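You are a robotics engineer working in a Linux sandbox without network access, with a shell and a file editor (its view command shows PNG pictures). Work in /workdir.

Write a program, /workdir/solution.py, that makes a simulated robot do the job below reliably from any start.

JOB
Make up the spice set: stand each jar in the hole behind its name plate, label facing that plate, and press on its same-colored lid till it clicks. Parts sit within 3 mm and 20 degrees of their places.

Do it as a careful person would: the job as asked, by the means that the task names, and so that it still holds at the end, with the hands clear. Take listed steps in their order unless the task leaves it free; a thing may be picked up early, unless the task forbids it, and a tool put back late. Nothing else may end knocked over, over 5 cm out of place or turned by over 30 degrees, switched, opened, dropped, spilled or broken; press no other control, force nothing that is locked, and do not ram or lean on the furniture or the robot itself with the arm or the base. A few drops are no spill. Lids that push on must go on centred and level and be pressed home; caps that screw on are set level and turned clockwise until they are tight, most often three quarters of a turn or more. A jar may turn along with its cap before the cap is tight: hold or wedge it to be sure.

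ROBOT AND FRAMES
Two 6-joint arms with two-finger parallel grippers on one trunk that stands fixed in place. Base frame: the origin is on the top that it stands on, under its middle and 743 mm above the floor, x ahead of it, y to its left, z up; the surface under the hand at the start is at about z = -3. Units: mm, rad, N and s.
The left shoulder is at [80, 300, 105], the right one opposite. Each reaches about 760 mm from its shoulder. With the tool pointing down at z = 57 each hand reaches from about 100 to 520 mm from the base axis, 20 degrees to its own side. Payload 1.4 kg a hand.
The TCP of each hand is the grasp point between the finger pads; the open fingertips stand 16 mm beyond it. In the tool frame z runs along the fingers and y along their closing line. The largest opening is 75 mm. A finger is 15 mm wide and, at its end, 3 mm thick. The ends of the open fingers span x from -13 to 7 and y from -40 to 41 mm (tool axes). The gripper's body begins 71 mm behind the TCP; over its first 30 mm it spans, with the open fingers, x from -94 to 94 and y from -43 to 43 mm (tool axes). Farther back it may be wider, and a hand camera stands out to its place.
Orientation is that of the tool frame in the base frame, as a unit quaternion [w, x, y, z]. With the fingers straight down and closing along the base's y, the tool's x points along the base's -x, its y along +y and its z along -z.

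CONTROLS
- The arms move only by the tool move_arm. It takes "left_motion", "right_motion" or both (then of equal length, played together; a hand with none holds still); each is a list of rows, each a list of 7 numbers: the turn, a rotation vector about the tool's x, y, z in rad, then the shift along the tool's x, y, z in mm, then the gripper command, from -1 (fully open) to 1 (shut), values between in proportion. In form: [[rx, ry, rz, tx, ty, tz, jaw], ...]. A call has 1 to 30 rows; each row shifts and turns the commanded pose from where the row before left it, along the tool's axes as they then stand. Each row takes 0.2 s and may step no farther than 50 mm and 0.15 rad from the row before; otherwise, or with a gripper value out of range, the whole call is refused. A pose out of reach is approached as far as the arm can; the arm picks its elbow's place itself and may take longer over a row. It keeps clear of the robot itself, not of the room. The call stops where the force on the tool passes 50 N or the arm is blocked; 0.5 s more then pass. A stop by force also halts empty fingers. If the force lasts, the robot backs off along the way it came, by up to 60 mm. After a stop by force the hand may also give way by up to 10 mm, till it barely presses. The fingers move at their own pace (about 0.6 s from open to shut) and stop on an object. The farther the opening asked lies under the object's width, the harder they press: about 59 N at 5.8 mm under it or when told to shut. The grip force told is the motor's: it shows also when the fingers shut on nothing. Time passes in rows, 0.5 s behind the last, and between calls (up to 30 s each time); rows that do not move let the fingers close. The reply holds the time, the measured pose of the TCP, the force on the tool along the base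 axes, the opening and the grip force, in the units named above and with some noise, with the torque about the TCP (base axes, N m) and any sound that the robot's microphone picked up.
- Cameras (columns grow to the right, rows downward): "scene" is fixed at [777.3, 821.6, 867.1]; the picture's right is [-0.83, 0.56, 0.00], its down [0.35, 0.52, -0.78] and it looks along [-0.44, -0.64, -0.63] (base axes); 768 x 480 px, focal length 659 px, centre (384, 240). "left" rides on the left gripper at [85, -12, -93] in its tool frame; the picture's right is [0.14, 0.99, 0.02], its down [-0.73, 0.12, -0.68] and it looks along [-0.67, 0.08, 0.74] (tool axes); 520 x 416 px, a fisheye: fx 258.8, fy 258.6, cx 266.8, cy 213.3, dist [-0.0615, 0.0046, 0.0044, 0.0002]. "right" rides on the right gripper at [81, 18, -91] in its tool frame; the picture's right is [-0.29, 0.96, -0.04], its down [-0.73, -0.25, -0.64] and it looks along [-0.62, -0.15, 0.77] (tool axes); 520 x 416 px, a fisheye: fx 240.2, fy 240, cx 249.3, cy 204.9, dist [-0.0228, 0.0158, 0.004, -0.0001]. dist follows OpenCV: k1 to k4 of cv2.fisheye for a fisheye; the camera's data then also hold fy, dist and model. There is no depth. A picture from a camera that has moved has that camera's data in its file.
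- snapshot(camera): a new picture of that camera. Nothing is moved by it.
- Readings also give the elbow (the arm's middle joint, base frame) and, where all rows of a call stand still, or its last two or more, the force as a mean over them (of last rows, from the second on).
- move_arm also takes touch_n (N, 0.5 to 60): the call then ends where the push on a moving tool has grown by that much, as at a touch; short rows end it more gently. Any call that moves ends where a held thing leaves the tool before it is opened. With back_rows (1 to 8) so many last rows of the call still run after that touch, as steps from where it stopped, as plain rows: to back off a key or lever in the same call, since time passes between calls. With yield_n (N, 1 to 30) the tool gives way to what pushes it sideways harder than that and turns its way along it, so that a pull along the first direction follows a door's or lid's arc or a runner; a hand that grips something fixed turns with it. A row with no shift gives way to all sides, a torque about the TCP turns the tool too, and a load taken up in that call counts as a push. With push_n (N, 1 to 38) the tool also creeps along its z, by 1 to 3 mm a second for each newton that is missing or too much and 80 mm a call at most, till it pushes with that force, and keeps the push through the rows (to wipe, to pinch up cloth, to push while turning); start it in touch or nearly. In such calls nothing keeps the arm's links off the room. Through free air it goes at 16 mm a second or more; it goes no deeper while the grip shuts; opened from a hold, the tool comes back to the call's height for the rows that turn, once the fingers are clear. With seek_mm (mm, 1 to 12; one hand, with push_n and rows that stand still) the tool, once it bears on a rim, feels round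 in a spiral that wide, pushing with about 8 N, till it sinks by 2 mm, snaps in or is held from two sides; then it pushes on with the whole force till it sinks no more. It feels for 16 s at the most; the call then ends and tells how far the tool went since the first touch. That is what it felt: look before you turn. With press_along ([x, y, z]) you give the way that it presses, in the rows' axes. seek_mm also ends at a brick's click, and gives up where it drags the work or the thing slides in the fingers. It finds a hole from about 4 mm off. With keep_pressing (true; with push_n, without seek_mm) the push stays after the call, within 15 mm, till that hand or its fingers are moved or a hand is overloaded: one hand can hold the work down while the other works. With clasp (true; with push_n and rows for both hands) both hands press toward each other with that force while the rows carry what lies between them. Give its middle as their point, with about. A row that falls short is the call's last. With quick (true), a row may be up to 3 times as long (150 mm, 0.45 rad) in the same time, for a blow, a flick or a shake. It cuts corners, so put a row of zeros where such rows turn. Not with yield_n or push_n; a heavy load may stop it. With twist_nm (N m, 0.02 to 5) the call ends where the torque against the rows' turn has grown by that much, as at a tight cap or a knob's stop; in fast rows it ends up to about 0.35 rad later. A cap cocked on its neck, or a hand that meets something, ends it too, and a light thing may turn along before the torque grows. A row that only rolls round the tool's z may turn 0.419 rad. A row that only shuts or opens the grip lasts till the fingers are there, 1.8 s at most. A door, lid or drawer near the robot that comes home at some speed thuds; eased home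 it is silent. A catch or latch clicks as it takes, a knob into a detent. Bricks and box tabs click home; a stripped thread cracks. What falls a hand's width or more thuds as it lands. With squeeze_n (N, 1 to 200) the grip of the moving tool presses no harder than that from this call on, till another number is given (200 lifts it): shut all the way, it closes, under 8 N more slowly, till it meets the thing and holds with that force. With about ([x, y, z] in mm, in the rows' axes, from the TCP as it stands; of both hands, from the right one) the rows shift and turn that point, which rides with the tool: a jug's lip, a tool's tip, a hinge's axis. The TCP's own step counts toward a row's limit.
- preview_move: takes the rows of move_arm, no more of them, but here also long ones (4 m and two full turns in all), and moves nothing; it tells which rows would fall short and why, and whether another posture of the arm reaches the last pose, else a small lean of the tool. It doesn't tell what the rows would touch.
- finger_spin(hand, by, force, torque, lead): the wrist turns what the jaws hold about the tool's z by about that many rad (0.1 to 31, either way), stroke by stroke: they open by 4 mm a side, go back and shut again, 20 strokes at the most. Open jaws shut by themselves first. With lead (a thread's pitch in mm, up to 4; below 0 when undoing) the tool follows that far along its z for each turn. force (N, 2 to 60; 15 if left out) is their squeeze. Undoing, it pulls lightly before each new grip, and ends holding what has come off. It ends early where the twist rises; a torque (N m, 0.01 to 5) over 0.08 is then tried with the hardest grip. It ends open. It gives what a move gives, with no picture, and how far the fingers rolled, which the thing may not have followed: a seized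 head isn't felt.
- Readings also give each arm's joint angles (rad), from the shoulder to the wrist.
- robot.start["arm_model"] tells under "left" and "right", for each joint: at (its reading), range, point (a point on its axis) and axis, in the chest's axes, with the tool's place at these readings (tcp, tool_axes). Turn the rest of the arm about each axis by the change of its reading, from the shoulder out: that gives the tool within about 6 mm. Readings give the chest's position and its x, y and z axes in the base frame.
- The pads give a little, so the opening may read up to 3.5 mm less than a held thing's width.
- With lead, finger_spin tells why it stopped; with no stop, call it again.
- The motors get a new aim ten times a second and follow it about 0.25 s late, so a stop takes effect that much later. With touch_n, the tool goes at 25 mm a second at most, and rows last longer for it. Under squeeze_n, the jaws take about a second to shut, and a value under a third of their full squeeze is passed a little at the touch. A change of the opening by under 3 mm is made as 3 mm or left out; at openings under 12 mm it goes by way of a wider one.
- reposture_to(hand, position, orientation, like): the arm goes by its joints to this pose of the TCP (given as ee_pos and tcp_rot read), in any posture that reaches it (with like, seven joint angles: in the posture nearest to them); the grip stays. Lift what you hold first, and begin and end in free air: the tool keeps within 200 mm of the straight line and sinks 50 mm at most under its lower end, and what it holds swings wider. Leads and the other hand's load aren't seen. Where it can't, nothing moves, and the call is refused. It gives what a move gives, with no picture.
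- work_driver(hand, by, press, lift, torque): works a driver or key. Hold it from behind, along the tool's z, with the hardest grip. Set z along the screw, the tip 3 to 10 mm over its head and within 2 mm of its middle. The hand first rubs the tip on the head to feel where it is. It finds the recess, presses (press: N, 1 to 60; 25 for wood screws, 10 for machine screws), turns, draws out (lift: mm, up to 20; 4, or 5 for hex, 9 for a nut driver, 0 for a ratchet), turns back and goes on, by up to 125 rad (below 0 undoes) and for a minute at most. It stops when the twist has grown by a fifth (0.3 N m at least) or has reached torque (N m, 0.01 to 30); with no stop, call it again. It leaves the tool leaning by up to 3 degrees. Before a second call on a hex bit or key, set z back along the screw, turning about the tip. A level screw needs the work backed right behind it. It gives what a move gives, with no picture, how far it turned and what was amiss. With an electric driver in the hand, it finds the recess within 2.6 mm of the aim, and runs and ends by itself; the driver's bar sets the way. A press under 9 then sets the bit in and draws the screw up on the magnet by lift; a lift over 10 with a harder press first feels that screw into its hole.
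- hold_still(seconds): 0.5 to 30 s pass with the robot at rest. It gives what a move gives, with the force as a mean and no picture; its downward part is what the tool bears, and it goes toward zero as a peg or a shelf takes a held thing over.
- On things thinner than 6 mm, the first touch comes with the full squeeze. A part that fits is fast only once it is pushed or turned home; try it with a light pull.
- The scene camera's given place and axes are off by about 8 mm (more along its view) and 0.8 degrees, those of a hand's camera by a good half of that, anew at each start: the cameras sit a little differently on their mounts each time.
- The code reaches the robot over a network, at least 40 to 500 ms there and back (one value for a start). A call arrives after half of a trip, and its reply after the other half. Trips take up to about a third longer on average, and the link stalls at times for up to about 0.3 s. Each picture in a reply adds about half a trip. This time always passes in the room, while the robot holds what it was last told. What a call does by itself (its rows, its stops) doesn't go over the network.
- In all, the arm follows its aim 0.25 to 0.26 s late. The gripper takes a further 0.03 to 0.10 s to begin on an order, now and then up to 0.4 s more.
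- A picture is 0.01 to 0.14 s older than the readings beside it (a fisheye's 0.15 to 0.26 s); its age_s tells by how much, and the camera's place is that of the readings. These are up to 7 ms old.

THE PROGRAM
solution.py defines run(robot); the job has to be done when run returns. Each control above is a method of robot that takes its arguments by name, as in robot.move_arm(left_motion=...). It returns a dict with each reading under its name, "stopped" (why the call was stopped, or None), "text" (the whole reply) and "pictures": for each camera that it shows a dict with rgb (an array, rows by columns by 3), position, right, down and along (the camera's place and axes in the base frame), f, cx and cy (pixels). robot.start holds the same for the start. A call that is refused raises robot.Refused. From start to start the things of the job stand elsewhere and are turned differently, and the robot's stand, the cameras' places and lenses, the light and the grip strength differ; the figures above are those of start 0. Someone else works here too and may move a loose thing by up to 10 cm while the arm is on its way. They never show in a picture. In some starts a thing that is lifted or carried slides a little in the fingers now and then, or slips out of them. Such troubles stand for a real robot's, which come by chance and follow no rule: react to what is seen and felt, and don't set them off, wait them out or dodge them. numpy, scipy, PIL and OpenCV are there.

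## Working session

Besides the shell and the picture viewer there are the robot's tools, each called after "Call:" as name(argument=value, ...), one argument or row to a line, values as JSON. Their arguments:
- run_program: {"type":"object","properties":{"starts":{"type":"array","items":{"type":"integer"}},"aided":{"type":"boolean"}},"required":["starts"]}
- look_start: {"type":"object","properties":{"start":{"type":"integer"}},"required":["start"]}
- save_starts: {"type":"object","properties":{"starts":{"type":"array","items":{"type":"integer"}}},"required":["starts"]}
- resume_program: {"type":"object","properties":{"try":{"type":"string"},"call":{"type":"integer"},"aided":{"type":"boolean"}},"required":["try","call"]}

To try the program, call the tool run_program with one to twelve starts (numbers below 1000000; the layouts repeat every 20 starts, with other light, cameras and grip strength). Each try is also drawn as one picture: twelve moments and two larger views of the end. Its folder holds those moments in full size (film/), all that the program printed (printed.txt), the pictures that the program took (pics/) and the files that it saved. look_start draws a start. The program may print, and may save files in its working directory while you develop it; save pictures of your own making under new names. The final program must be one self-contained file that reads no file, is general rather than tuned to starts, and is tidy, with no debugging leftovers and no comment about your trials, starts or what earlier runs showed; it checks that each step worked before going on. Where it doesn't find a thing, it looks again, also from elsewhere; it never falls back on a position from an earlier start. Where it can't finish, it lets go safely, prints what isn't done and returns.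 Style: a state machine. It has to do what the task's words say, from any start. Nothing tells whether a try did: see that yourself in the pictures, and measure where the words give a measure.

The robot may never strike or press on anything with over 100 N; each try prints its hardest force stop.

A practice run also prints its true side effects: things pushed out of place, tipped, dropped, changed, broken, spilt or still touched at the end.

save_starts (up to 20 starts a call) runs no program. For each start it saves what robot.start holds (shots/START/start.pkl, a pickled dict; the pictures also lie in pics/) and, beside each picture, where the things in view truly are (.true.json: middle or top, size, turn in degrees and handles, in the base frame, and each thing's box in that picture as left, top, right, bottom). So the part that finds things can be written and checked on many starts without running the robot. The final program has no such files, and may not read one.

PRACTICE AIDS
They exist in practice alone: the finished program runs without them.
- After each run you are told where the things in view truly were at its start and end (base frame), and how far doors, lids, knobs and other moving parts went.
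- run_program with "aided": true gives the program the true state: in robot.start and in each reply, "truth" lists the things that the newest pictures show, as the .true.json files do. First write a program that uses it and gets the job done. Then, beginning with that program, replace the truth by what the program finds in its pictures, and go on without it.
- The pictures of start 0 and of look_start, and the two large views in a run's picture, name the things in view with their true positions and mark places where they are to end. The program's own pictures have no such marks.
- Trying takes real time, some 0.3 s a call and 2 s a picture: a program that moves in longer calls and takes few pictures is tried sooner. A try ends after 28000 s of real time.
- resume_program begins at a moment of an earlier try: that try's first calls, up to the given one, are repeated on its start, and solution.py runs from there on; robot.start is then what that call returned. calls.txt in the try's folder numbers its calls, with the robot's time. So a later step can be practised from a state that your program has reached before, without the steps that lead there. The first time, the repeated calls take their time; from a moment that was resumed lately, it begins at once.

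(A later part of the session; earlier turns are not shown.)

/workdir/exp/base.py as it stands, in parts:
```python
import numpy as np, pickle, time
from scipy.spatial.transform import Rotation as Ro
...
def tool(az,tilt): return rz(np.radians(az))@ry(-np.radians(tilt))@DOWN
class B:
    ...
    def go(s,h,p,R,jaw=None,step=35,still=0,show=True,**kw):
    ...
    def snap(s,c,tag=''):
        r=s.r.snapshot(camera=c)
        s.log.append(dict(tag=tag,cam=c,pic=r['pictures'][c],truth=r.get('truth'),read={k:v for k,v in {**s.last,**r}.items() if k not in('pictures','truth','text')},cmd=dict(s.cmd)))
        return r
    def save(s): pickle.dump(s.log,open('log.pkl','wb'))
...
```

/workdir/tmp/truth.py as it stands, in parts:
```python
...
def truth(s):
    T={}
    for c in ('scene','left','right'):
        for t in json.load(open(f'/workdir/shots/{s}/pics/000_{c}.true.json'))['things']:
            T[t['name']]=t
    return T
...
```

Call:
run_program(
  starts=[0,3,14],
  aided=true,
)

```text
start 0: the program ran to its end; ended at 160 s after 115 calls; force stops 0; side effects: none; picture: runs/003_start0/film.png
truly, at the start (base frame, mm): wooden spice rack middle [362.0, -37.0, 12.0], turned 75.0 degrees; basil jar middle [535.0, 55.0, 26.0], turned -65.0 degrees; chili jar middle [410.0, 218.0, 26.0], turned 179.0 degrees; curry jar middle [510.0, 204.0, 26.0], turned 160.0 degrees; sage jar middle [188.0, 37.0, 26.0], turned -150.0 degrees; clove jar middle [437.0, 155.0, 26.0], turned 35.0 degrees; mace jar middle [217.0, 180.0, 26.0], turned -109.0 degrees; green jar lid middle [308.0, -275.0, 11.0], turned 55.0 degrees; red jar lid middle [387.0, -364.0, 11.0], turned 113.0 degrees; yellow jar lid middle [401.0, -228.0, 11.0], turned 93.0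 degrees; blue jar lid middle [207.0, -275.0, 11.0], turned 18.0 degrees; black jar lid middle [196.0, -197.0, 11.0], turned 68.0 degrees; pink jar lid middle [461.0, -308.0, 11.0], turned 90.0 degrees; white bulb middle [398.0, 428.0, 29.0], turned 27.0 degrees; yellow peg light middle [339.0, 452.0, 23.0], turned 27.0 degrees; yellow peg light middle [376.0, 471.0, 23.0], turned 27.0 degrees
truly, at the end (base frame, mm): wooden spice rack middle [362.0, -37.0, 12.0], turned 75.0 degrees; basil jar middle [535.0, 55.0, 26.0], turned -65.0 degrees; chili jar middle [410.0, 218.0, 26.0], turned 179.0 degrees; curry jar middle [510.0, 204.0, 26.0], turned 160.0 degrees; sage jar middle [188.0, 37.0, 26.0], turned -150.0 degrees; clove jar middle [437.0, 155.0, 26.0], turned 35.0 degrees; mace jar middle [217.0, 180.0, 26.0], turned -109.0 degrees; green jar lid middle [308.0, -275.0, 11.0], turned 55.0 degrees; red jar lid middle [387.0, -364.0, 11.0], turned 113.0 degrees; yellow jar lid middle [401.0, -228.0, 11.0], turned 93.0 degrees; blue jar lid middle [207.0, -275.0, 11.0], turned 18.0 degrees; black jar lid middle [196.0, -197.0, 11.0], turned 68.0 degrees; pink jar lid middle [461.0, -308.0, 11.0], turned 90.0 degrees; white bulb middle [398.0, 428.0, 29.0], turned 27.0 degrees; yellow peg light middle [339.0, 452.0, 23.0], turned 27.0 degrees; yellow peg light middle [376.0, 471.0, 23.0], turned 27.0 degrees
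0.86 -143.62  124.51] err [-3.66  1.12 -0.71] [-0.08 -0.26 -0.25] F [-1.6, 0.4, -0.8] w 74.9 None []
right t109.4 to [ 269.79 -103.16  129.76] err [ 1.11  0.66 -1.26] [0.05 0.04 0.25] F [1.1, -0.5, 1.4] w 74.9 None []
right t111.3 to [366.22 -52.87 155.59] err [-1.42  0.47  0.11] [0.17 0.04 0.47] F [-1.1, -1.1, -0.7] w 74.9 None []
right t113.3 to [ 297.8  -200.31  153.64] err [ 2.1   1.81 -1.94] [-0.41 -0.37 -0.08] F [0.6, -0.2, 0.3] w 74.9 None []
right t115.2 to [ 326.72 -119.73  130.29] err [-0.72  0.83  2.61] [ 0.25 -0.26 -0.28] F [0.2, 0.5, 0.6] w 74.9 None []
right t118.1 to [339.74  68.34 187.44] err [-0.34 -1.44  0.36] [ 0.1  -0.22 -0.27] F [-0.7, -1.3, -0.3] w 74.9 None []
right t120.4 to [ 353.45 -107.42  143.8 ] err [-1.05  1.52 -2.9 ] [ 0.04  0.47 -0.07] F [1.2, 0.3, 0.0] w 74.9 None []
right t124.4 to [ 303.95 -166.73  150.  ] err [ 0.35  2.23 -0.6 ] [0.13 0.21 0.58] F [1.8, 1.9, 0.3] w 74.9 None []
right t126.7 to [ 485.2  -216.99  163.47] err [-1.    1.39  2.63] [ 0.12 -0.11  0.49] F [-2.3, 0.5, -0.7] w 74.9 None []
right t129.6 to [280.7    0.49 155.63] err [-0.5  -1.39  0.87] [ 0.12 -0.5  -0.4 ] F [-2.4, -1.2, -1.1] w 74.9 None []
right t132.1 to [297.33 -32.94 150.46] err [-1.53  0.94 -1.56] [-0.4  -0.05 -0.05] F [0.4, 0.9, 0.5] w 74.9 None []
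right t136.5 to [ 377.5  -185.75  129.8 ] err [0.   1.65 1.  ] [ 0.05 -0.32  0.39] F [-3.9, -0.6, -2.2] w 74.9 None []
right t138.6 to [258.41 -79.03 158.02] err [-0.71  3.73 -1.62] [-0.05  0.16  0.1 ] F [0.6, 1.0, -0.8] w 74.9 None []
right t141.4 to [ 266.64 -201.28  126.79] err [ 0.56  1.68 -0.29] [ 0.14 -0.28 -0.26] F [0.3, 0.7, 0.5] w 74.9 None []
right t144.1 to [ 350. -300.  150.] err [-2.4  2.6 -0.3] [0.03 0.19 0.47] F [-1.1, 0.6, 0.0] w 74.9 None []
right t145.4 to [ 398.5 -296.7  118.6] err [-0.5 -0.7  0.2] [ 0.01 -0.23  0.34] F [-5.2, 0.5, -2.5] w 74.9 None []
left t147.4 to [350.  70. 130.] err [-0.7  2.4  0.9] [-0.23  0.   -0.11] F [-3.0, 2.4, -2.4] w 74.9 None []
right t150.7 to [330. -90. 190.] err [ 0.1 -0.1 -1.9] [-0.23  0.21 -0.64] F [1.6, -1.4, -0.2] w 74.9 None []
right t152.3 to [330. -90. 190.] err [ 0.1  1.6 -1.4] [-0.12 -0.01 -0.02] F [0.9, 0.5, 1.8] w 74.9 None []
right t154.0 to [330. -90. 220.] err [-0.2  1.4 -0.8] [-0.13 -0.22 -0.21] F [2.3, 0.0, 1.0] w 74.9 None []
left t157.4 to [350.  90. 130.] err [ 0.9  1.5 -1.4] [0.49 0.49 0.65] F [-3.4, 2.0, -2.6] w 74.9 None []
left t159.5 to [350.  90. 130.] err [ 0.9  1.2 -1.3] [0.24 0.4  0.4 ] F [0.8, 0.0, -0.6] w 0.0 None []

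start 3: the program ran to its end; ended at 183 s after 115 calls; force stops 0; side effects: none; picture: runs/003_start3/film.png
truly, at the start (base frame, mm): wooden spice rack middle [339.0, 80.0, 10.0], turned -100.0 degrees; basil jar middle [516.0, 237.0, 26.0], turned -108.0 degrees; chili jar middle [327.0, 456.0, 26.0], turned -43.0 degrees; curry jar middle [428.0, 329.0, 26.0], turned -102.0 degrees; sage jar middle [333.0, 245.0, 26.0], turned -93.0 degrees; clove jar middle [404.0, 232.0, 26.0], turned 3.0 degrees; mace jar middle [252.0, 319.0, 26.0], turned -87.0 degrees; green jar lid middle [191.0, -177.0, 9.0], turned 100.0 degrees; red jar lid middle [469.0, -242.0, 9.0], turned -154.0 degrees; yellow jar lid middle [475.0, -81.0, 9.0], turned 73.0 degrees; blue jar lid middle [281.0, -268.0, 9.0], turned 100.0 degrees; black jar lid middle [157.0, 16.0, 9.0], turned 121.0 degrees; pink jar lid middle [363.0, -196.0, 9.0], turned 69.0 degrees; stoneware mixing bowl middle [295.0, -574.0, 201.0], turned 25.0 degrees; black canister middle [524.0, -587.0, 212.0], turned 91.0 degrees; yellow peg light middle [385.0, 621.0, 21.0], turned 72.0 degrees
truly, at the end (base frame, mm): wooden spice rack middle [339.0, 80.0, 10.0], turned -100.0 degrees; basil jar middle [516.0, 237.0, 26.0], turned -108.0 degrees; chili jar middle [327.0, 456.0, 26.0], turned -43.0 degrees; curry jar middle [428.0, 329.0, 26.0], turned -102.0 degrees; sage jar middle [333.0, 245.0, 26.0], turned -93.0 degrees; clove jar middle [404.0, 232.0, 26.0], turned 3.0 degrees; mace jar middle [252.0, 319.0, 26.0], turned -87.0 degrees; green jar lid middle [191.0, -177.0, 9.0], turned 100.0 degrees; red jar lid middle [469.0, -242.0, 9.0], turned -154.0 degrees; yellow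 jar lid middle [475.0, -81.0, 9.0], turned 73.0 degrees; blue jar lid middle [281.0, -268.0, 9.0], turned 100.0 degrees; black jar lid middle [157.0, 16.0, 9.0], turned 121.0 degrees; pink jar lid middle [363.0, -196.0, 9.0], turned 69.0 degrees
[ 450.86 -143.62  124.51] err [0.04 0.32 0.79] [-0.25 -0.21 -0.32] F [-2.4, -1.4, -1.5] w 75.0 None []
right t124.6 to [ 269.79 -103.16  129.76] err [2.51 1.26 0.14] [ 0.07 -0.07  0.13] F [0.3, 0.4, 1.6] w 75.0 None []
right t126.9 to [366.22 -52.87 155.59] err [-0.12  1.47  0.61] [ 0.1  -0.09  0.22] F [-1.5, -0.7, -1.3] w 75.0 None []
right t129.3 to [ 297.8  -200.31  153.64] err [ 2.5   0.91 -1.54] [-0.18 -0.26  0.04] F [1.3, 0.4, 0.5] w 75.0 None []
right t131.6 to [ 326.72 -119.73  130.29] err [-0.52  0.83  2.31] [ 0.23 -0.15 -0.28] F [0.4, -1.0, 1.0] w 75.0 None []
right t134.8 to [339.74  68.34 187.44] err [2.36 0.36 2.46] [ 0.16 -0.46 -0.32] F [3.5, 4.8, 3.4] w 75.0 None []
right t137.5 to [ 353.45 -107.42  143.8 ] err [-0.35  2.42 -2.2 ] [ 0.31  0.26 -0.17] F [-0.1, 1.1, 0.1] w 75.0 None []
right t141.9 to [ 303.95 -166.73  150.  ] err [ 1.15  1.73 -1.3 ] [ 0.25 -0.14  0.24] F [2.0, 1.2, 0.7] w 75.0 None []
right t144.6 to [ 485.2  -216.99  163.47] err [-1.    2.19  0.63] [ 0.28 -0.14  0.29] F [-3.0, -0.6, -3.2] w 75.0 None []
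right t147.9 to [280.7    0.49 155.63] err [ 0.9  -0.29  0.47] [ 0.07 -0.4  -0.25] F [-2.7, -5.1, -2.5] w 75.0 None []
right t150.8 to [297.33 -32.94 150.46] err [ 1.27  0.84 -2.36] [-0.32  0.21 -0.17] F [0.7, 0.7, 1.8] w 75.0 None []
right t155.6 to [ 377.5  -185.75  129.8 ] err [-0.2   2.35  0.2 ] [ 0.26 -0.38  0.51] F [-1.5, 0.4, -0.3] w 75.0 None []
right t158.0 to [258.41 -79.03 158.02] err [ 0.79  2.33 -1.52] [ 0.22  0.15 -0.08] F [1.4, 0.8, -0.2] w 75.0 None []
right t161.3 to [ 266.64 -201.28  126.79] err [ 1.66  2.28 -0.29] [ 0.09 -0.45 -0.01] F [-0.3, 0.4, 0.8] w 75.0 None []
right t164.3 to [ 350. -300.  150.] err [-2.1  2.6 -2. ] [-0.04  0.08  0.23] F [1.7, 0.3, -0.1] w 75.0 None []
right t166.0 to [ 398.7 -297.   118.3] err [ 0.  -0.4 -0.2] [-0.01 -0.34 -0.57] F [-4.4, -0.3, -1.5] w 75.0 None []
left t168.2 to [350.  70. 130.] err [0.5 0.6 0.6] [-0.23 -0.34 -0.11] F [-4.5, 3.9, -3.1] w 75.0 None []
right t171.6 to [330. -90. 190.] err [ 0.7  0.9 -1.8] [-0.15  0.28 -0.6 ] F [1.8, 0.7, 1.9] w 75.0 None []
right t173.8 to [330. -90. 190.] err [ 1.4  1.4 -1.2] [-0.41  0.   -0.42] F [2.9, 0.9, 2.2] w 75.0 None []
right t175.7 to [330. -90. 220.] err [2.  1.5 0.7] [-0.31 -0.26 -0.26] F [1.5, 1.2, 0.6] w 75.0 None []
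left t179.5 to [350.  90. 130.] err [ 1.8  1.3 -0.7] [0.24 0.41 0.65] F [2.2, -1.4, 0.8] w 75.0 None []
left t182.0 to [350.  90. 130.] err [ 0.6  0.7 -1.3] [0.49 0.49 0.32] F [0.7, 0.0, 0.6] w 0.0 None []

start 14: the program ran to its end; ended at 164 s after 115 calls; force stops 0; side effects: none; picture: runs/003_start14/film.png
truly, at the start (base frame, mm): wooden spice rack middle [387.0, -47.0, 16.0], turned 8.0 degrees; basil jar middle [471.0, 162.0, 32.0], turned -58.0 degrees; chili jar middle [409.0, 210.0, 32.0], turned -113.0 degrees; curry jar middle [367.0, 313.0, 32.0], turned -127.0 degrees; sage jar middle [197.0, 133.0, 32.0], turned -136.0 degrees; clove jar middle [372.0, 117.0, 32.0], turned -44.0 degrees; mace jar middle [329.0, 220.0, 32.0], turned -111.0 degrees; green jar lid middle [132.0, -205.0, 15.0], turned 82.0 degrees; red jar lid middle [226.0, -300.0, 15.0], turned 108.0 degrees; yellow jar lid middle [385.0, -224.0, 15.0], turned -105.0 degrees; blue jar lid middle [224.0, -399.0, 15.0], turned -42.0 degrees; black jar lid middle [191.0, -104.0, 15.0], turned 75.0 degrees; pink jar lid middle [477.0, -239.0, 15.0], turned 122.0 degrees; white bulb middle [347.0, 511.0, 32.0], turned 43.0 degrees; yellow peg light middle [282.0, 520.0, 27.0], turned 43.0 degrees; yellow peg light middle [313.0, 548.0, 27.0], turned 43.0 degrees
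truly, at the end (base frame, mm): wooden spice rack middle [387.0, -47.0, 16.0], turned 8.0 degrees; basil jar middle [471.0, 162.0, 32.0], turned -58.0 degrees; chili jar middle [409.0, 210.0, 32.0], turned -113.0 degrees; curry jar middle [288.0, 361.0, 32.0], turned -127.0 degrees; sage jar middle [197.0, 133.0, 32.0], turned -136.0 degrees; clove jar middle [372.0, 117.0, 32.0], turned -44.0 degrees; mace jar middle [329.0, 220.0, 32.0], turned -111.0 degrees; green jar lid middle [132.0, -205.0, 15.0], turned 82.0 degrees; red jar lid middle [226.0, -300.0, 15.0], turned 108.0 degrees; yellow jar lid middle [385.0, -224.0, 15.0], turned -105.0 degrees; blue jar lid middle [224.0, -399.0, 15.0], turned -42.0 degrees; black jar lid middle [191.0, -104.0, 15.0], turned 75.0 degrees; pink jar lid middle [477.0, -239.0, 15.0], turned 122.0 degrees; white bulb middle [347.0, 511.0, 32.0], turned 43.0 degrees
50.86 -143.62  124.51] err [-1.76  0.42 -1.21] [-0.4  -0.14 -0.48] F [-1.7, 0.0, -0.9] w 75.0 None []
right t111.6 to [ 269.79 -103.16  129.76] err [ 2.01  0.56 -1.26] [ 0.21 -0.17 -0.08] F [0.3, 0.4, 0.3] w 75.0 None []
right t113.6 to [366.22 -52.87 155.59] err [-1.72  1.37 -0.19] [ 0.21 -0.32  0.24] F [-1.5, -1.4, 0.0] w 75.0 None []
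right t115.7 to [ 297.8  -200.31  153.64] err [1.6  3.31 1.06] [-0.19 -0.49 -0.08] F [0.4, 0.8, 0.5] w 75.0 None []
right t117.6 to [ 326.72 -119.73  130.29] err [-1.52  1.43  0.61] [ 0.32  0.1  -0.28] F [0.0, 0.1, 0.9] w 75.0 None []
right t120.5 to [339.74  68.34 187.44] err [ 0.86 -0.34  1.16] [ 0.34 -0.42 -0.56] F [-0.9, -1.4, -1.0] w 75.0 None []
right t122.8 to [ 353.45 -107.42  143.8 ] err [ 0.85  3.82 -2.1 ] [0.33 0.07 0.14] F [0.6, 1.1, 0.4] w 75.0 None []
right t127.0 to [ 303.95 -166.73  150.  ] err [ 1.35  3.33 -1.3 ] [ 0.25 -0.03  0.36] F [1.3, 0.9, -0.2] w 75.0 None []
right t129.3 to [ 485.2  -216.99  163.47] err [0.7  1.09 1.03] [-0.01 -0.32  0.37] F [-2.2, -0.5, -1.0] w 75.0 None []
right t132.2 to [280.7    0.49 155.63] err [-0.8   0.91  0.27] [ 0.12 -0.49 -0.5 ] F [-1.5, -1.3, -1.7] w 75.0 None []
right t134.8 to [297.33 -32.94 150.46] err [ 0.07  2.24 -1.66] [-0.65  0.06 -0.28] F [1.1, 0.7, 0.4] w 75.0 None []
right t139.3 to [ 377.5  -185.75  129.8 ] err [ 0.3   1.35 -0.9 ] [ 0.13 -0.11  0.24] F [-0.5, 0.2, -1.1] w 75.0 None []
right t141.4 to [258.41 -79.03 158.02] err [ 0.69  0.13 -1.62] [-0.1   0.05 -0.25] F [-1.6, -1.8, -2.3] w 75.0 None []
right t144.3 to [ 266.64 -201.28  126.79] err [ 1.86  1.88 -0.69] [-0.04 -0.65 -0.28] F [0.1, 0.4, -0.8] w 75.0 None []
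right t147.1 to [ 350. -300.  150.] err [-3.5  2.2 -1.6] [-0.06  0.08  0.34] F [2.3, 0.0, 1.7] w 75.0 None []
right t148.3 to [ 398.6 -296.5  118.4] err [-1.9 -0.5 -0.9] [-0.12 -0.46 -0.11] F [-5.0, 0.8, -3.4] w 75.0 None []
left t150.4 to [350.  70. 130.] err [-0.1 -0.5  1.3] [0.   0.11 0.  ] F [-5.0, 3.3, -2.1] w 75.0 None []
right t153.7 to [330. -90. 190.] err [-0.2 -0.1 -1.8] [-0.41  0.28 -0.35] F [3.6, 0.6, 2.3] w 75.0 None []
right t155.5 to [330. -90. 190.] err [ 1.7  1.6 -1.3] [-0.24 -0.11  0.01] F [3.8, 0.8, 1.8] w 75.0 None []
right t157.0 to [330. -90. 220.] err [0.6 2.4 2.2] [-0.05 -0.57  0.02] F [-0.6, 0.6, 1.9] w 75.0 None []
left t160.6 to [350.  90. 130.] err [ 1.2  1.4 -2.3] [0.65 0.49 0.49] F [1.0, -0.1, -0.2] w 75.0 None []
left t162.9 to [350.  90. 130.] err [ 0.6  0.9 -1.7] [0.49 0.32 0.49] F [0.5, -0.2, 0.6] w 0.0 None []
```

```bash
cd /workdir; cat > exp/cam.py <<'E'
import numpy as np,cv2
from scipy.spatial.transform import Rotation as Ro
class Cam:
    def __init__(s,p):
        s.rgb=p['rgb'];s.p=np.array(p['position'],float)
        R=np.array([p['right'],p['down'],p['along']]).T;u,_,v=np.linalg.svd(R);s.R=u@v
        s.f=np.array([p['f'],p.get('fy',p['f'])]);s.c=np.array([p['cx'],p['cy']]);s.k=p.get('dist')
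    def pix(s,X):
        if s.k is None: return X[...,:2]/X[...,2:]*s.f+s.c
        r=np.hypot(X[...,0],X[...,1]);t=np.arctan2(r,X[...,2]);t2=t*t;k=s.k
        d=t*(1+t2*(k[0]+t2*(k[1]+t2*(k[2]+t2*k[3]))))
        return X[...,:2]*(d/np.maximum(r,1e-9))[...,None]*s.f+s.c
    def proj(s,P): return s.pix((P-s.p)@s.R)
    def ray(s,uv):
        m=(np.asarray(uv,float)-s.c)/s.f
        if s.k is None:
            v=np.concatenate([m,np.ones_like(m[...,:1])],-1);return v/np.linalg.norm(v,axis=-1,keepdims=True)@s.R.T
        d=np.linalg.norm(m,axis=-1);t=d.copy();k=s.k
        for i in range(15): t2=t*t;t=d/(1+t2*(k[0]+t2*(k[1]+t2*(k[2]+t2*k[3]))))
        return np.concatenate([m*(np.sin(t)/np.maximum(d,1e-9))[...,None],np.cos(t)[...,None]],-1)@s.R.T
    def samp(s,P):
        uv=s.proj(P).astype(np.float32);return cv2.remap(s.rgb,uv[...,0],uv[...,1],cv2.INTER_CUBIC)
E
python3 - <<'E'
import sys;sys.path.insert(0,'/workdir/exp')
from cam import *
import pickle
from PIL import Image
L=pickle.load(open('/workdir/runs/003_start14/log.pkl','rb'))
H=[e for e in L if e['tag']=='hand']
ims=[cv2.resize((255*(e['pic']['rgb']/255.)**.55).astype(np.uint8)[0:300,110:410],None,fx=2.5,fy=2.5,interpolation=cv2.INTER_CUBIC) for e in (H[2],H[3])]
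Image.fromarray(np.hstack(ims)).save('/workdir/tmp/a.png')
E
```

```text
(no output)
```

View /workdir/tmp/a.png

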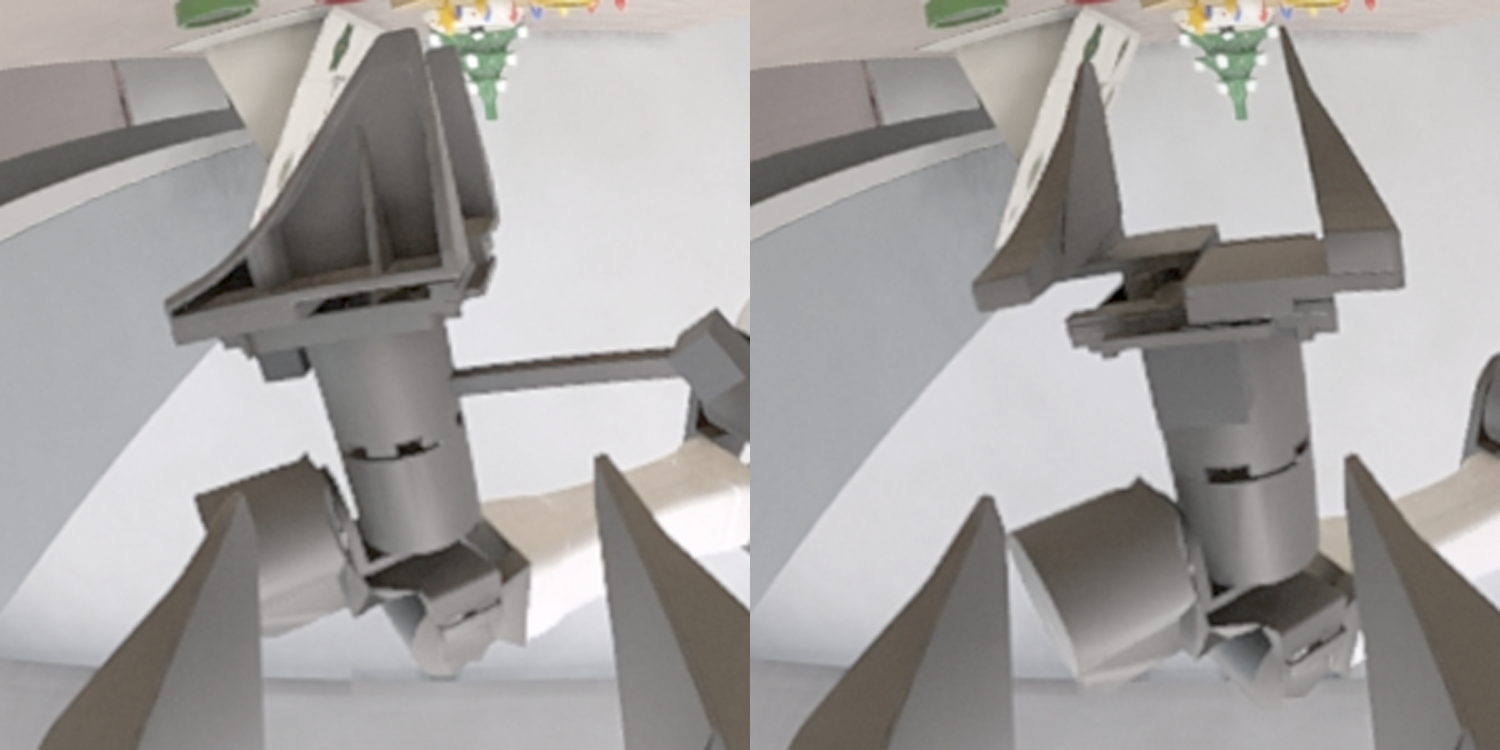

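```bash
cd /workdir; python3 - <<'E'
import sys;sys.path.insert(0,'/workdir/exp')
from cam import *
import pickle
from PIL import Image
L=pickle.load(open('/workdir/runs/003_start14/log.pkl','rb'))
H=[e for e in L if e['tag']=='hand']
out=[]
for e,mode in ((H[2],0),(H[3],1)):
    c=Cam(e['pic']);r=e['read'];R=Ro.from_quat(r['left_tcp_rot'],scalar_first=True).as_matrix();p=np.array(r['left_ee_pos'])
    a,b=np.meshgrid(np.arange(-120,120,1/3),np.arange(-160,40,1/3))
    X=np.stack([a,-45+0*a,b],-1) if mode==0 else np.stack([0*a-5,a,b],-1)
    im=(255*(c.samp(X@R.T+p)/255.)**.55).astype(np.uint8)
    for k in range(-120,120,20):
        cv2.line(im,((k+120)*3,0),((k+120)*3,600),(0,255,0) if k else (255,0,0),1)
    for k in range(-160,40,20):
        cv2.line(im,(0,(k+160)*3),(720,(k+160)*3),(0,255,0) if k else (255,0,0),1)
    out.append(im)
Image.fromarray(np.hstack(out)).save('/workdir/tmp/a.png')
sys.path.insert(0,'/workdir/tmp');from truth import truth
out=[]
for s in (1,11,19,8):
    c=Cam(pickle.load(open(f'shots/{s}/start.pkl','rb'))['pictures']['scene']);t=truth(s)['wooden spice rack'];sc=t['size'][0]/228
    a,b=np.meshgrid(np.arange(-130,130,.5),-np.arange(-110,110,.5))
    X=np.stack([a,b,0*a],-1)*sc@Ro.from_euler('z',t['yaw'],degrees=True).as_matrix().T+[*t['centre'][:2],t['foot_top_z'][1]]
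    out.append(c.samp(X))
Image.fromarray(np.vstack([np.hstack(out[:2]),np.hstack(out[2:])])).save('/workdir/tmp/b.png')
print(np.mean([np.array(truth(s)[n]['size'])/truth(s)['wooden spice rack']['size'][0]*228 for s in range(20) for n in ['wooden spice rack']],0),np.mean([np.array(truth(s)[n]['size'])/truth(s)['wooden spice rack']['size'][0]*228 for s in range(20) for n in ['basil jar']],0),np.mean([np.array(truth(s)[n]['size'])/truth(s)['wooden spice rack']['size'][0]*228 for s in range(20) for n in ['red jar lid']],0))
E
```

```text
[228.         175.99375437  31.99989156] [44.02893087 44.02893087 61.99146191] [44.02893087 44.02893087 29.95070291]
```

View /workdir/tmp/a.png

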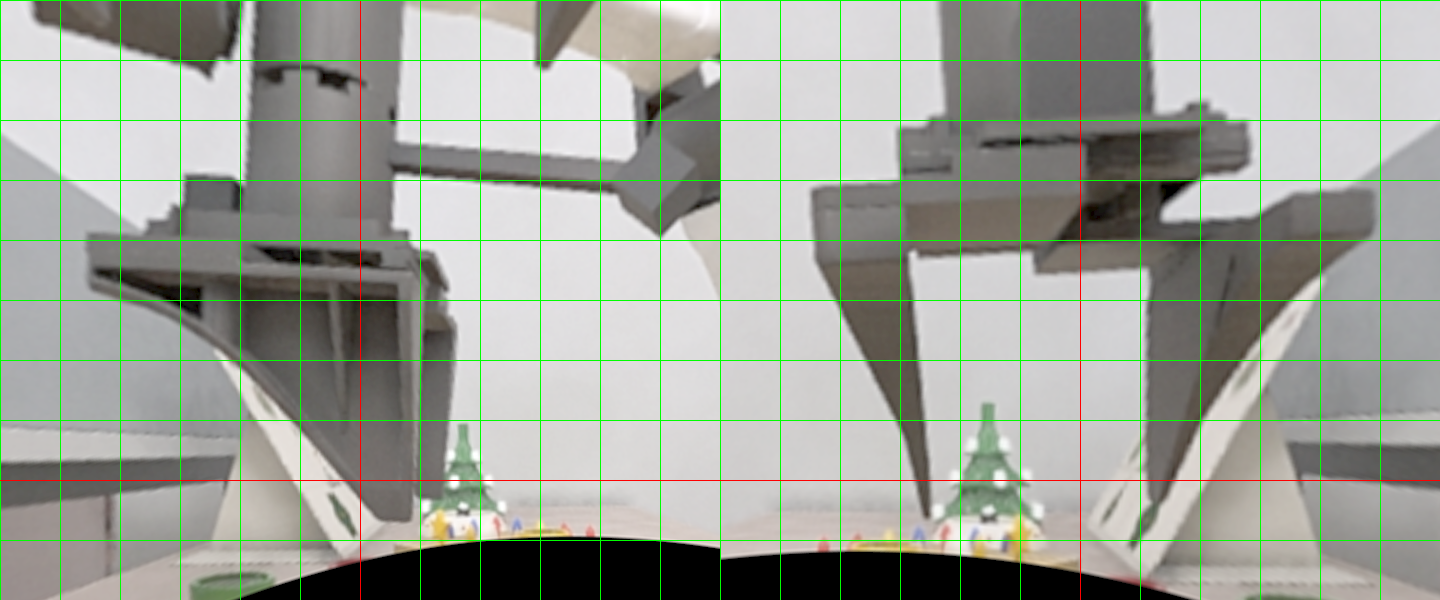

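View /workdir/tmp/b.png

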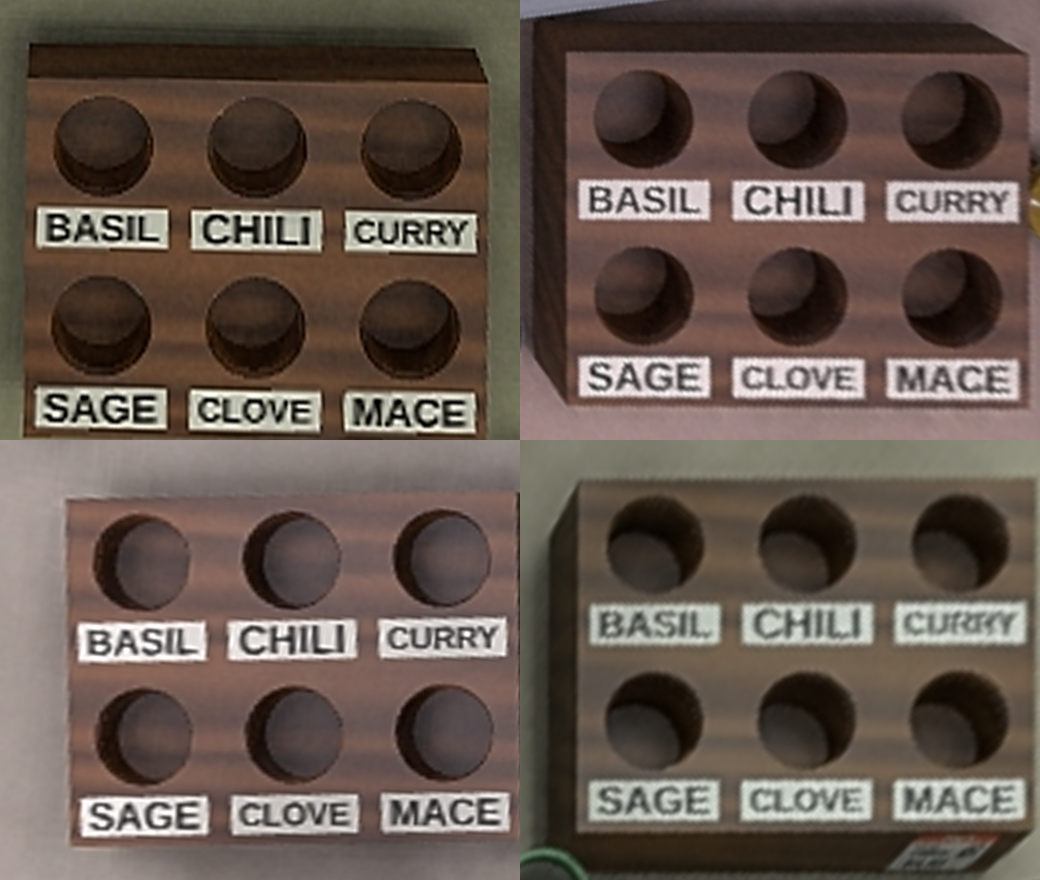

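```bash
cd /workdir; sed -i 's/^import numpy as np, pickle, time/import numpy as np, pickle, time, builtins\n_f=open("out.txt","w")\ndef print(*a): builtins.print(*a,file=_f,flush=True)/' exp/base.py
cat > exp/e3.py <<'E'
def run(robot):
    b=B(robot)
    T={t['name']:t for t in robot.start['truth']}
    def tr(r,n): print([ (t['centre'],t['yaw'],t['tilt']) for t in r['truth'] if t['name']==n])
    for h,n,zs in(('right','yellow jar lid',-2),('left','mace jar',-12)):
        c=np.array([*T[n]['centre'][:2],T[n]['foot_top_z'][1]])
        az=10 if h=='right' else -37
        b.go(h,c+[0,0,80],tool(az,0));b.snap(h,'over')
        if h=='right':
            b.go(h,c+[-20,0,50],tool(-60,45));b.snap(h,'low')
            b.go(h,c+[-20,0,25],tool(-60,50));b.snap(h,'low')
            b.go(h,c+[0,0,60],tool(-60,0))
        b.go(h,c+[0,0,60],tool(az,0))
        b.go(h,c+[0,0,30],tool(az,0));b.snap(h,'over')
        b.go(h,c+[0,0,zs+6],tool(az,0),step=10);b.snap(h,'at')
        r=b.go(h,c+[0,0,zs+6],tool(az,0),jaw=1,still=3);print(r['text'][-300:],r[h+'_gripper_force']);tr(b.snap(h,'shut'),n)
        b.go(h,c+[0,0,100],tool(az,0),step=20);tr(b.snap(h,'up'),n)
    b.go('right',[330,-100,150],tool(40,0))
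    b.go('left',[330,0,230],tool(-80,80)); b.snap('left','show');b.snap('right','show')
    b.go('right',[330,-100,160],tool(80,50)); b.snap('left','show');b.snap('right','show')
    b.save()
E
cat exp/base.py exp/e3.py > solution.py
```

```text
(no output)
```

Call:
run_program(
  starts=[0],
  aided=true,
)

```text
start 0: the program ran to its end; ended at 35 s after 34 calls; force stops 0; side effects: sp curry lid is still touched; sp mace is still touched; picture: runs/004_start0/film.png
truly, at the start (base frame, mm): wooden spice rack middle [362.0, -37.0, 12.0], turned 75.0 degrees; basil jar middle [535.0, 55.0, 26.0], turned -65.0 degrees; chili jar middle [410.0, 218.0, 26.0], turned 179.0 degrees; curry jar middle [510.0, 204.0, 26.0], turned 160.0 degrees; sage jar middle [188.0, 37.0, 26.0], turned -150.0 degrees; clove jar middle [437.0, 155.0, 26.0], turned 35.0 degrees; mace jar middle [217.0, 180.0, 26.0], turned -109.0 degrees; green jar lid middle [308.0, -275.0, 11.0], turned 55.0 degrees; red jar lid middle [387.0, -364.0, 11.0], turned 113.0 degrees; yellow jar lid middle [401.0, -228.0, 11.0], turned 93.0 degrees; blue jar lid middle [207.0, -275.0, 11.0], turned 18.0 degrees; black jar lid middle [196.0, -197.0, 11.0], turned 68.0 degrees; pink jar lid middle [461.0, -308.0, 11.0], turned 90.0 degrees; white bulb middle [398.0, 428.0, 29.0], turned 27.0 degrees; yellow peg light middle [339.0, 452.0, 23.0], turned 27.0 degrees; yellow peg light middle [376.0, 471.0, 23.0], turned 27.0 degrees
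truly, at the end (base frame, mm): wooden spice rack middle [362.0, -37.0, 12.0], turned 75.0 degrees; basil jar middle [535.0, 55.0, 26.0], turned -65.0 degrees; chili jar middle [410.0, 218.0, 26.0], turned 179.0 degrees; curry jar middle [510.0, 204.0, 26.0], turned 160.0 degrees; sage jar middle [188.0, 37.0, 26.0], turned -150.0 degrees; clove jar middle [437.0, 155.0, 26.0], turned 35.0 degrees; mace jar middle [326.0, -27.0, 217.0], turned -166.0 degrees; green jar lid middle [308.0, -275.0, 11.0], turned 55.0 degrees; red jar lid middle [387.0, -364.0, 11.0], turned 113.0 degrees; yellow jar lid middle [328.0, -88.0, 147.0], turned 166.0 degrees; blue jar lid middle [207.0, -275.0, 11.0], turned 18.0 degrees; black jar lid middle [196.0, -197.0, 11.0], turned 68.0 degrees; pink jar lid middle [461.0, -308.0, 11.0], turned 90.0 degrees
```

```bash
cd /workdir; cat runs/004_start0/out.txt | cut -c1-170 | grep -v "^right_\|^chest"; python3 - <<'E'
import pickle,cv2,numpy as np
from PIL import Image
L=pickle.load(open('/workdir/runs/004_start0/log.pkl','rb'))
print([e['tag'] for e in L])
ims=[cv2.resize(L[i]['pic']['rgb'][y:y+190,x:x+190],None,fx=2,fy=2,interpolation=cv2.INTER_CUBIC) for i,x,y in ((2,160,90),(3,160,90),(4,160,110),(6,160,110),(8,180,80),(9,180,100),(11,180,100),(12,180,0))]
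Image.fromarray(np.vstack([np.hstack(ims[:4]),np.hstack(ims[4:])])).save('/workdir/tmp/a.png')
E
```

```text
right t1.2 to [ 401. -228.  105.] err [-0.2 -0.2  2.9] [0.09 0.24 0.33] F [-0.5, 0.1, 1.6] w 74.9 None []
right t4.2 to [ 381. -228.   75.] err [0.6 0.9 1.7] [ 0.41 -0.61  0.01] F [0.8, -0.4, 0.4] w 74.9 None []
right t5.3 to [ 381. -228.   50.] err [-0.6  1.1  0.7] [ 0.35  0.04 -0.02] F [0.5, 0.7, 0.9] w 74.9 None []
right t7.6 to [ 401. -228.   85.] err [0.3 0.7 0.4] [-0.19 -0.55 -0.1 ] F [-0.4, -0.6, 0.5] w 74.9 None []
right t10.3 to [ 401. -228.   85.] err [ 1.2 -0.6  1.1] [ 0.03 -0.34 -0.48] F [4.0, 1.2, 0.9] w 74.9 None []
right t11.2 to [ 401. -228.   55.] err [-0.5  0.3  2.9] [ 0.03 -0.34 -0.36] F [1.0, 0.6, 1.3] w 74.9 None []
right t12.7 to [ 401. -228.   29.] err [0.6 0.7 2.9] [ 0.03 -0.34 -0.24] F [2.4, 0.1, 0.9] w 74.9 None []
right t14.7 to [ 401. -228.   29.] err [ 0.1 -0.5  0.9] [ 0.01 -0.11 -0.02] F [0.4, -0.5, 2.6] w 15.1 None []
h: 15.1
right joints allow a turn about the tool's z of: [2.094, -2.094]
[([401.0, -229.0, 12.0], 92.0, 1)]
right t16.6 to [ 401. -228.  125.] err [ 1.  -1.  -3.3] [ 0.01 -0.11 -0.02] F [-2.1, -0.2, -0.8] w 15.1 None []
[([403.0, -228.0, 103.0], 92.0, 2)]
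left t18.9 to [217. 180. 135.] err [ 2.2 -0.9 -0.3] [-0.33 -0.25  0.17] F [0.2, 1.4, -0.8] w 74.9 None []
left t20.0 to [217. 180. 115.] err [ 0.5 -0.5  2.1] [-0.07  0.15  0.02] F [0.3, 0.3, 2.1] w 74.9 None []
left t20.9 to [217. 180.  85.] err [-0.2 -1.   3.1] [-0.15 -0.07  0.02] F [1.4, -0.3, 1.4] w 74.9 None []
left t22.5 to [217. 180.  49.] err [-1.  -0.7  2.3] [-0.14 -0.07  0.06] F [0.8, -0.2, 1.4] w 74.9 None []
left t24.5 to [217. 180.  49.] err [-1.3 -0.6  2.1] [-0.14 -0.07  0.17] F [-0.6, 0.1, 4.3] w 39.8 None []
h: 15.1
left joints allow a turn about the tool's z of: [2.269, -2.094]
[([213.0, 177.0, 26.0], -110.0, 0)]
left t26.6 to [217. 180. 155.] err [-1.6  0.4 -1.2] [0.07 0.22 0.17] F [-1.4, 1.2, -1.7] w 39.8 None []
[([212.0, 178.0, 129.0], -110.0, 1)]
right t28.4 to [ 330. -100.  150.] err [ 0.8  0.4 -0.6] [ 0.63 -0.38 -0.27] F [2.0, 1.8, 0.8] w 15.1 None []
left t31.7 to [330.   0. 230.] err [-0.7  3.9 -9.8] [1.71 2.5  0.74] F [-2.3, -0.7, 0.0] w 39.5 None []
right t34.5 to [ 330. -100.  160.] err [ 0.5 -0.6 -1.8] [-0.32  0.55 -0.15] F [1.6, 1.3, 0.6] w 15.1 None []
['over', 'low', 'low', 'over', 'at', 'shut', 'up', 'over', 'over', 'at', 'shut', 'up', 'show', 'show', 'show', 'show']
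```

View /workdir/tmp/a.png

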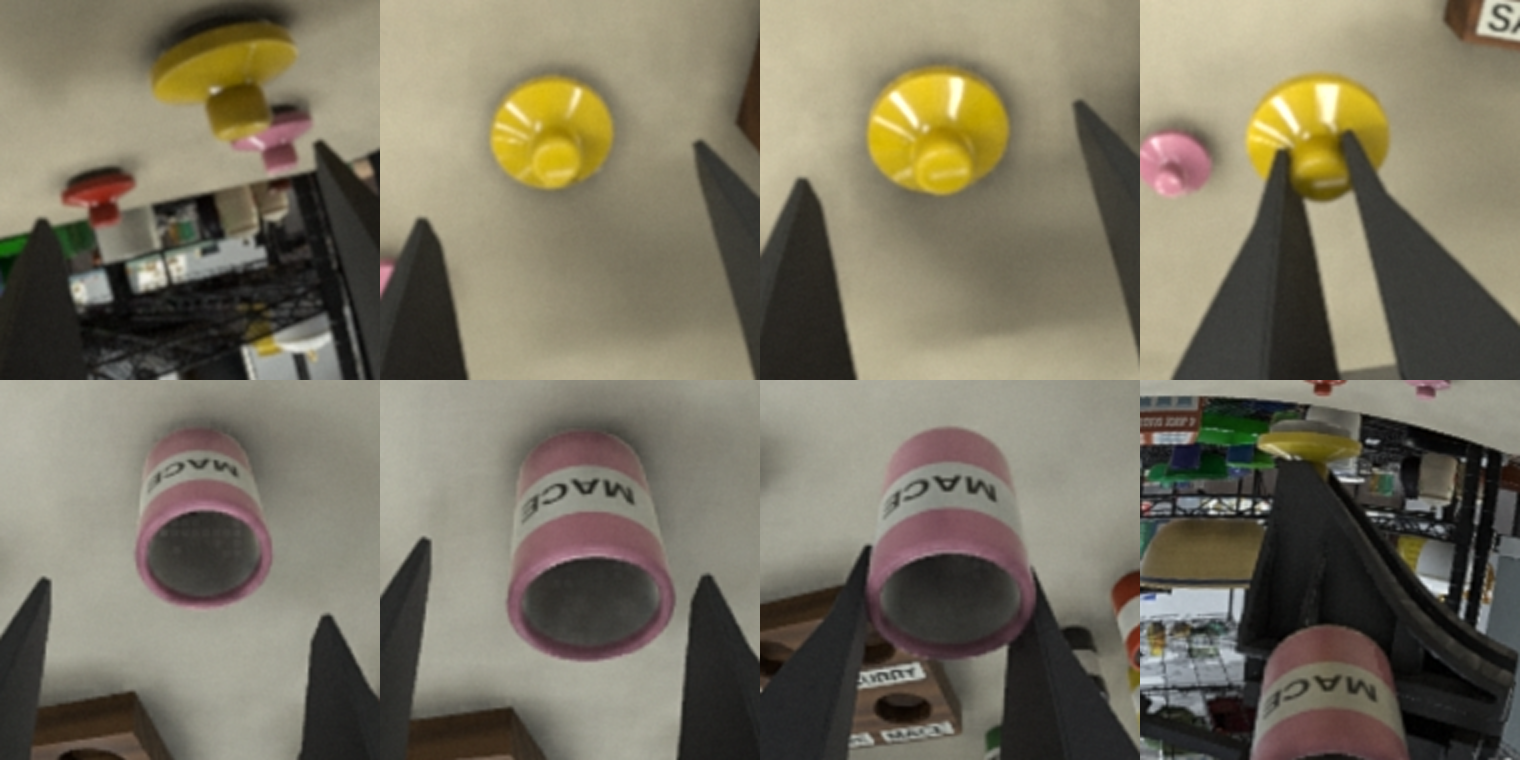

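```bash
cd /workdir; cat > exp/fing.py <<'E'
import sys;sys.path.insert(0,'/workdir/exp')
from cam import *
import pickle
from PIL import Image
from scipy.optimize import least_squares
from scipy.ndimage import map_coordinates
np.set_printoptions(precision=2,suppress=True,linewidth=200)
V=[]
for s in range(20):
    d=pickle.load(open(f'shots/{s}/start.pkl','rb'))
    for h in('left','right'):
        c=Cam(d['pictures'][h]);R=Ro.from_quat(d[h+'_tcp_rot'],scalar_first=True).as_matrix()
        c.p=R.T@(c.p-d[h+'_ee_pos']);c.R=R.T@c.R;V.append(c)
out=[]
for c in V[4:6]+V[22:24]:
    a,b=np.meshgrid(np.arange(-80,80,1/4.5),np.arange(-75,30,1/4.5))
    im=(255*(c.samp(np.stack([0*a+6,a,b],-1))/255.)**.55).astype(np.uint8)
    for k in range(-80,80,10):
        for m in range(-70,30,10): cv2.circle(im,(int((k+80)*4.5),int((m+75)*4.5)),1,(0,255,0) if k and m else (255,0,0),-1)
    out.append(im)
Image.fromarray(np.vstack([np.hstack(out[:2]),np.hstack(out[2:])])).save('/workdir/tmp/a.png')
E
python3 exp/fing.py
```

```text
(no output)
```

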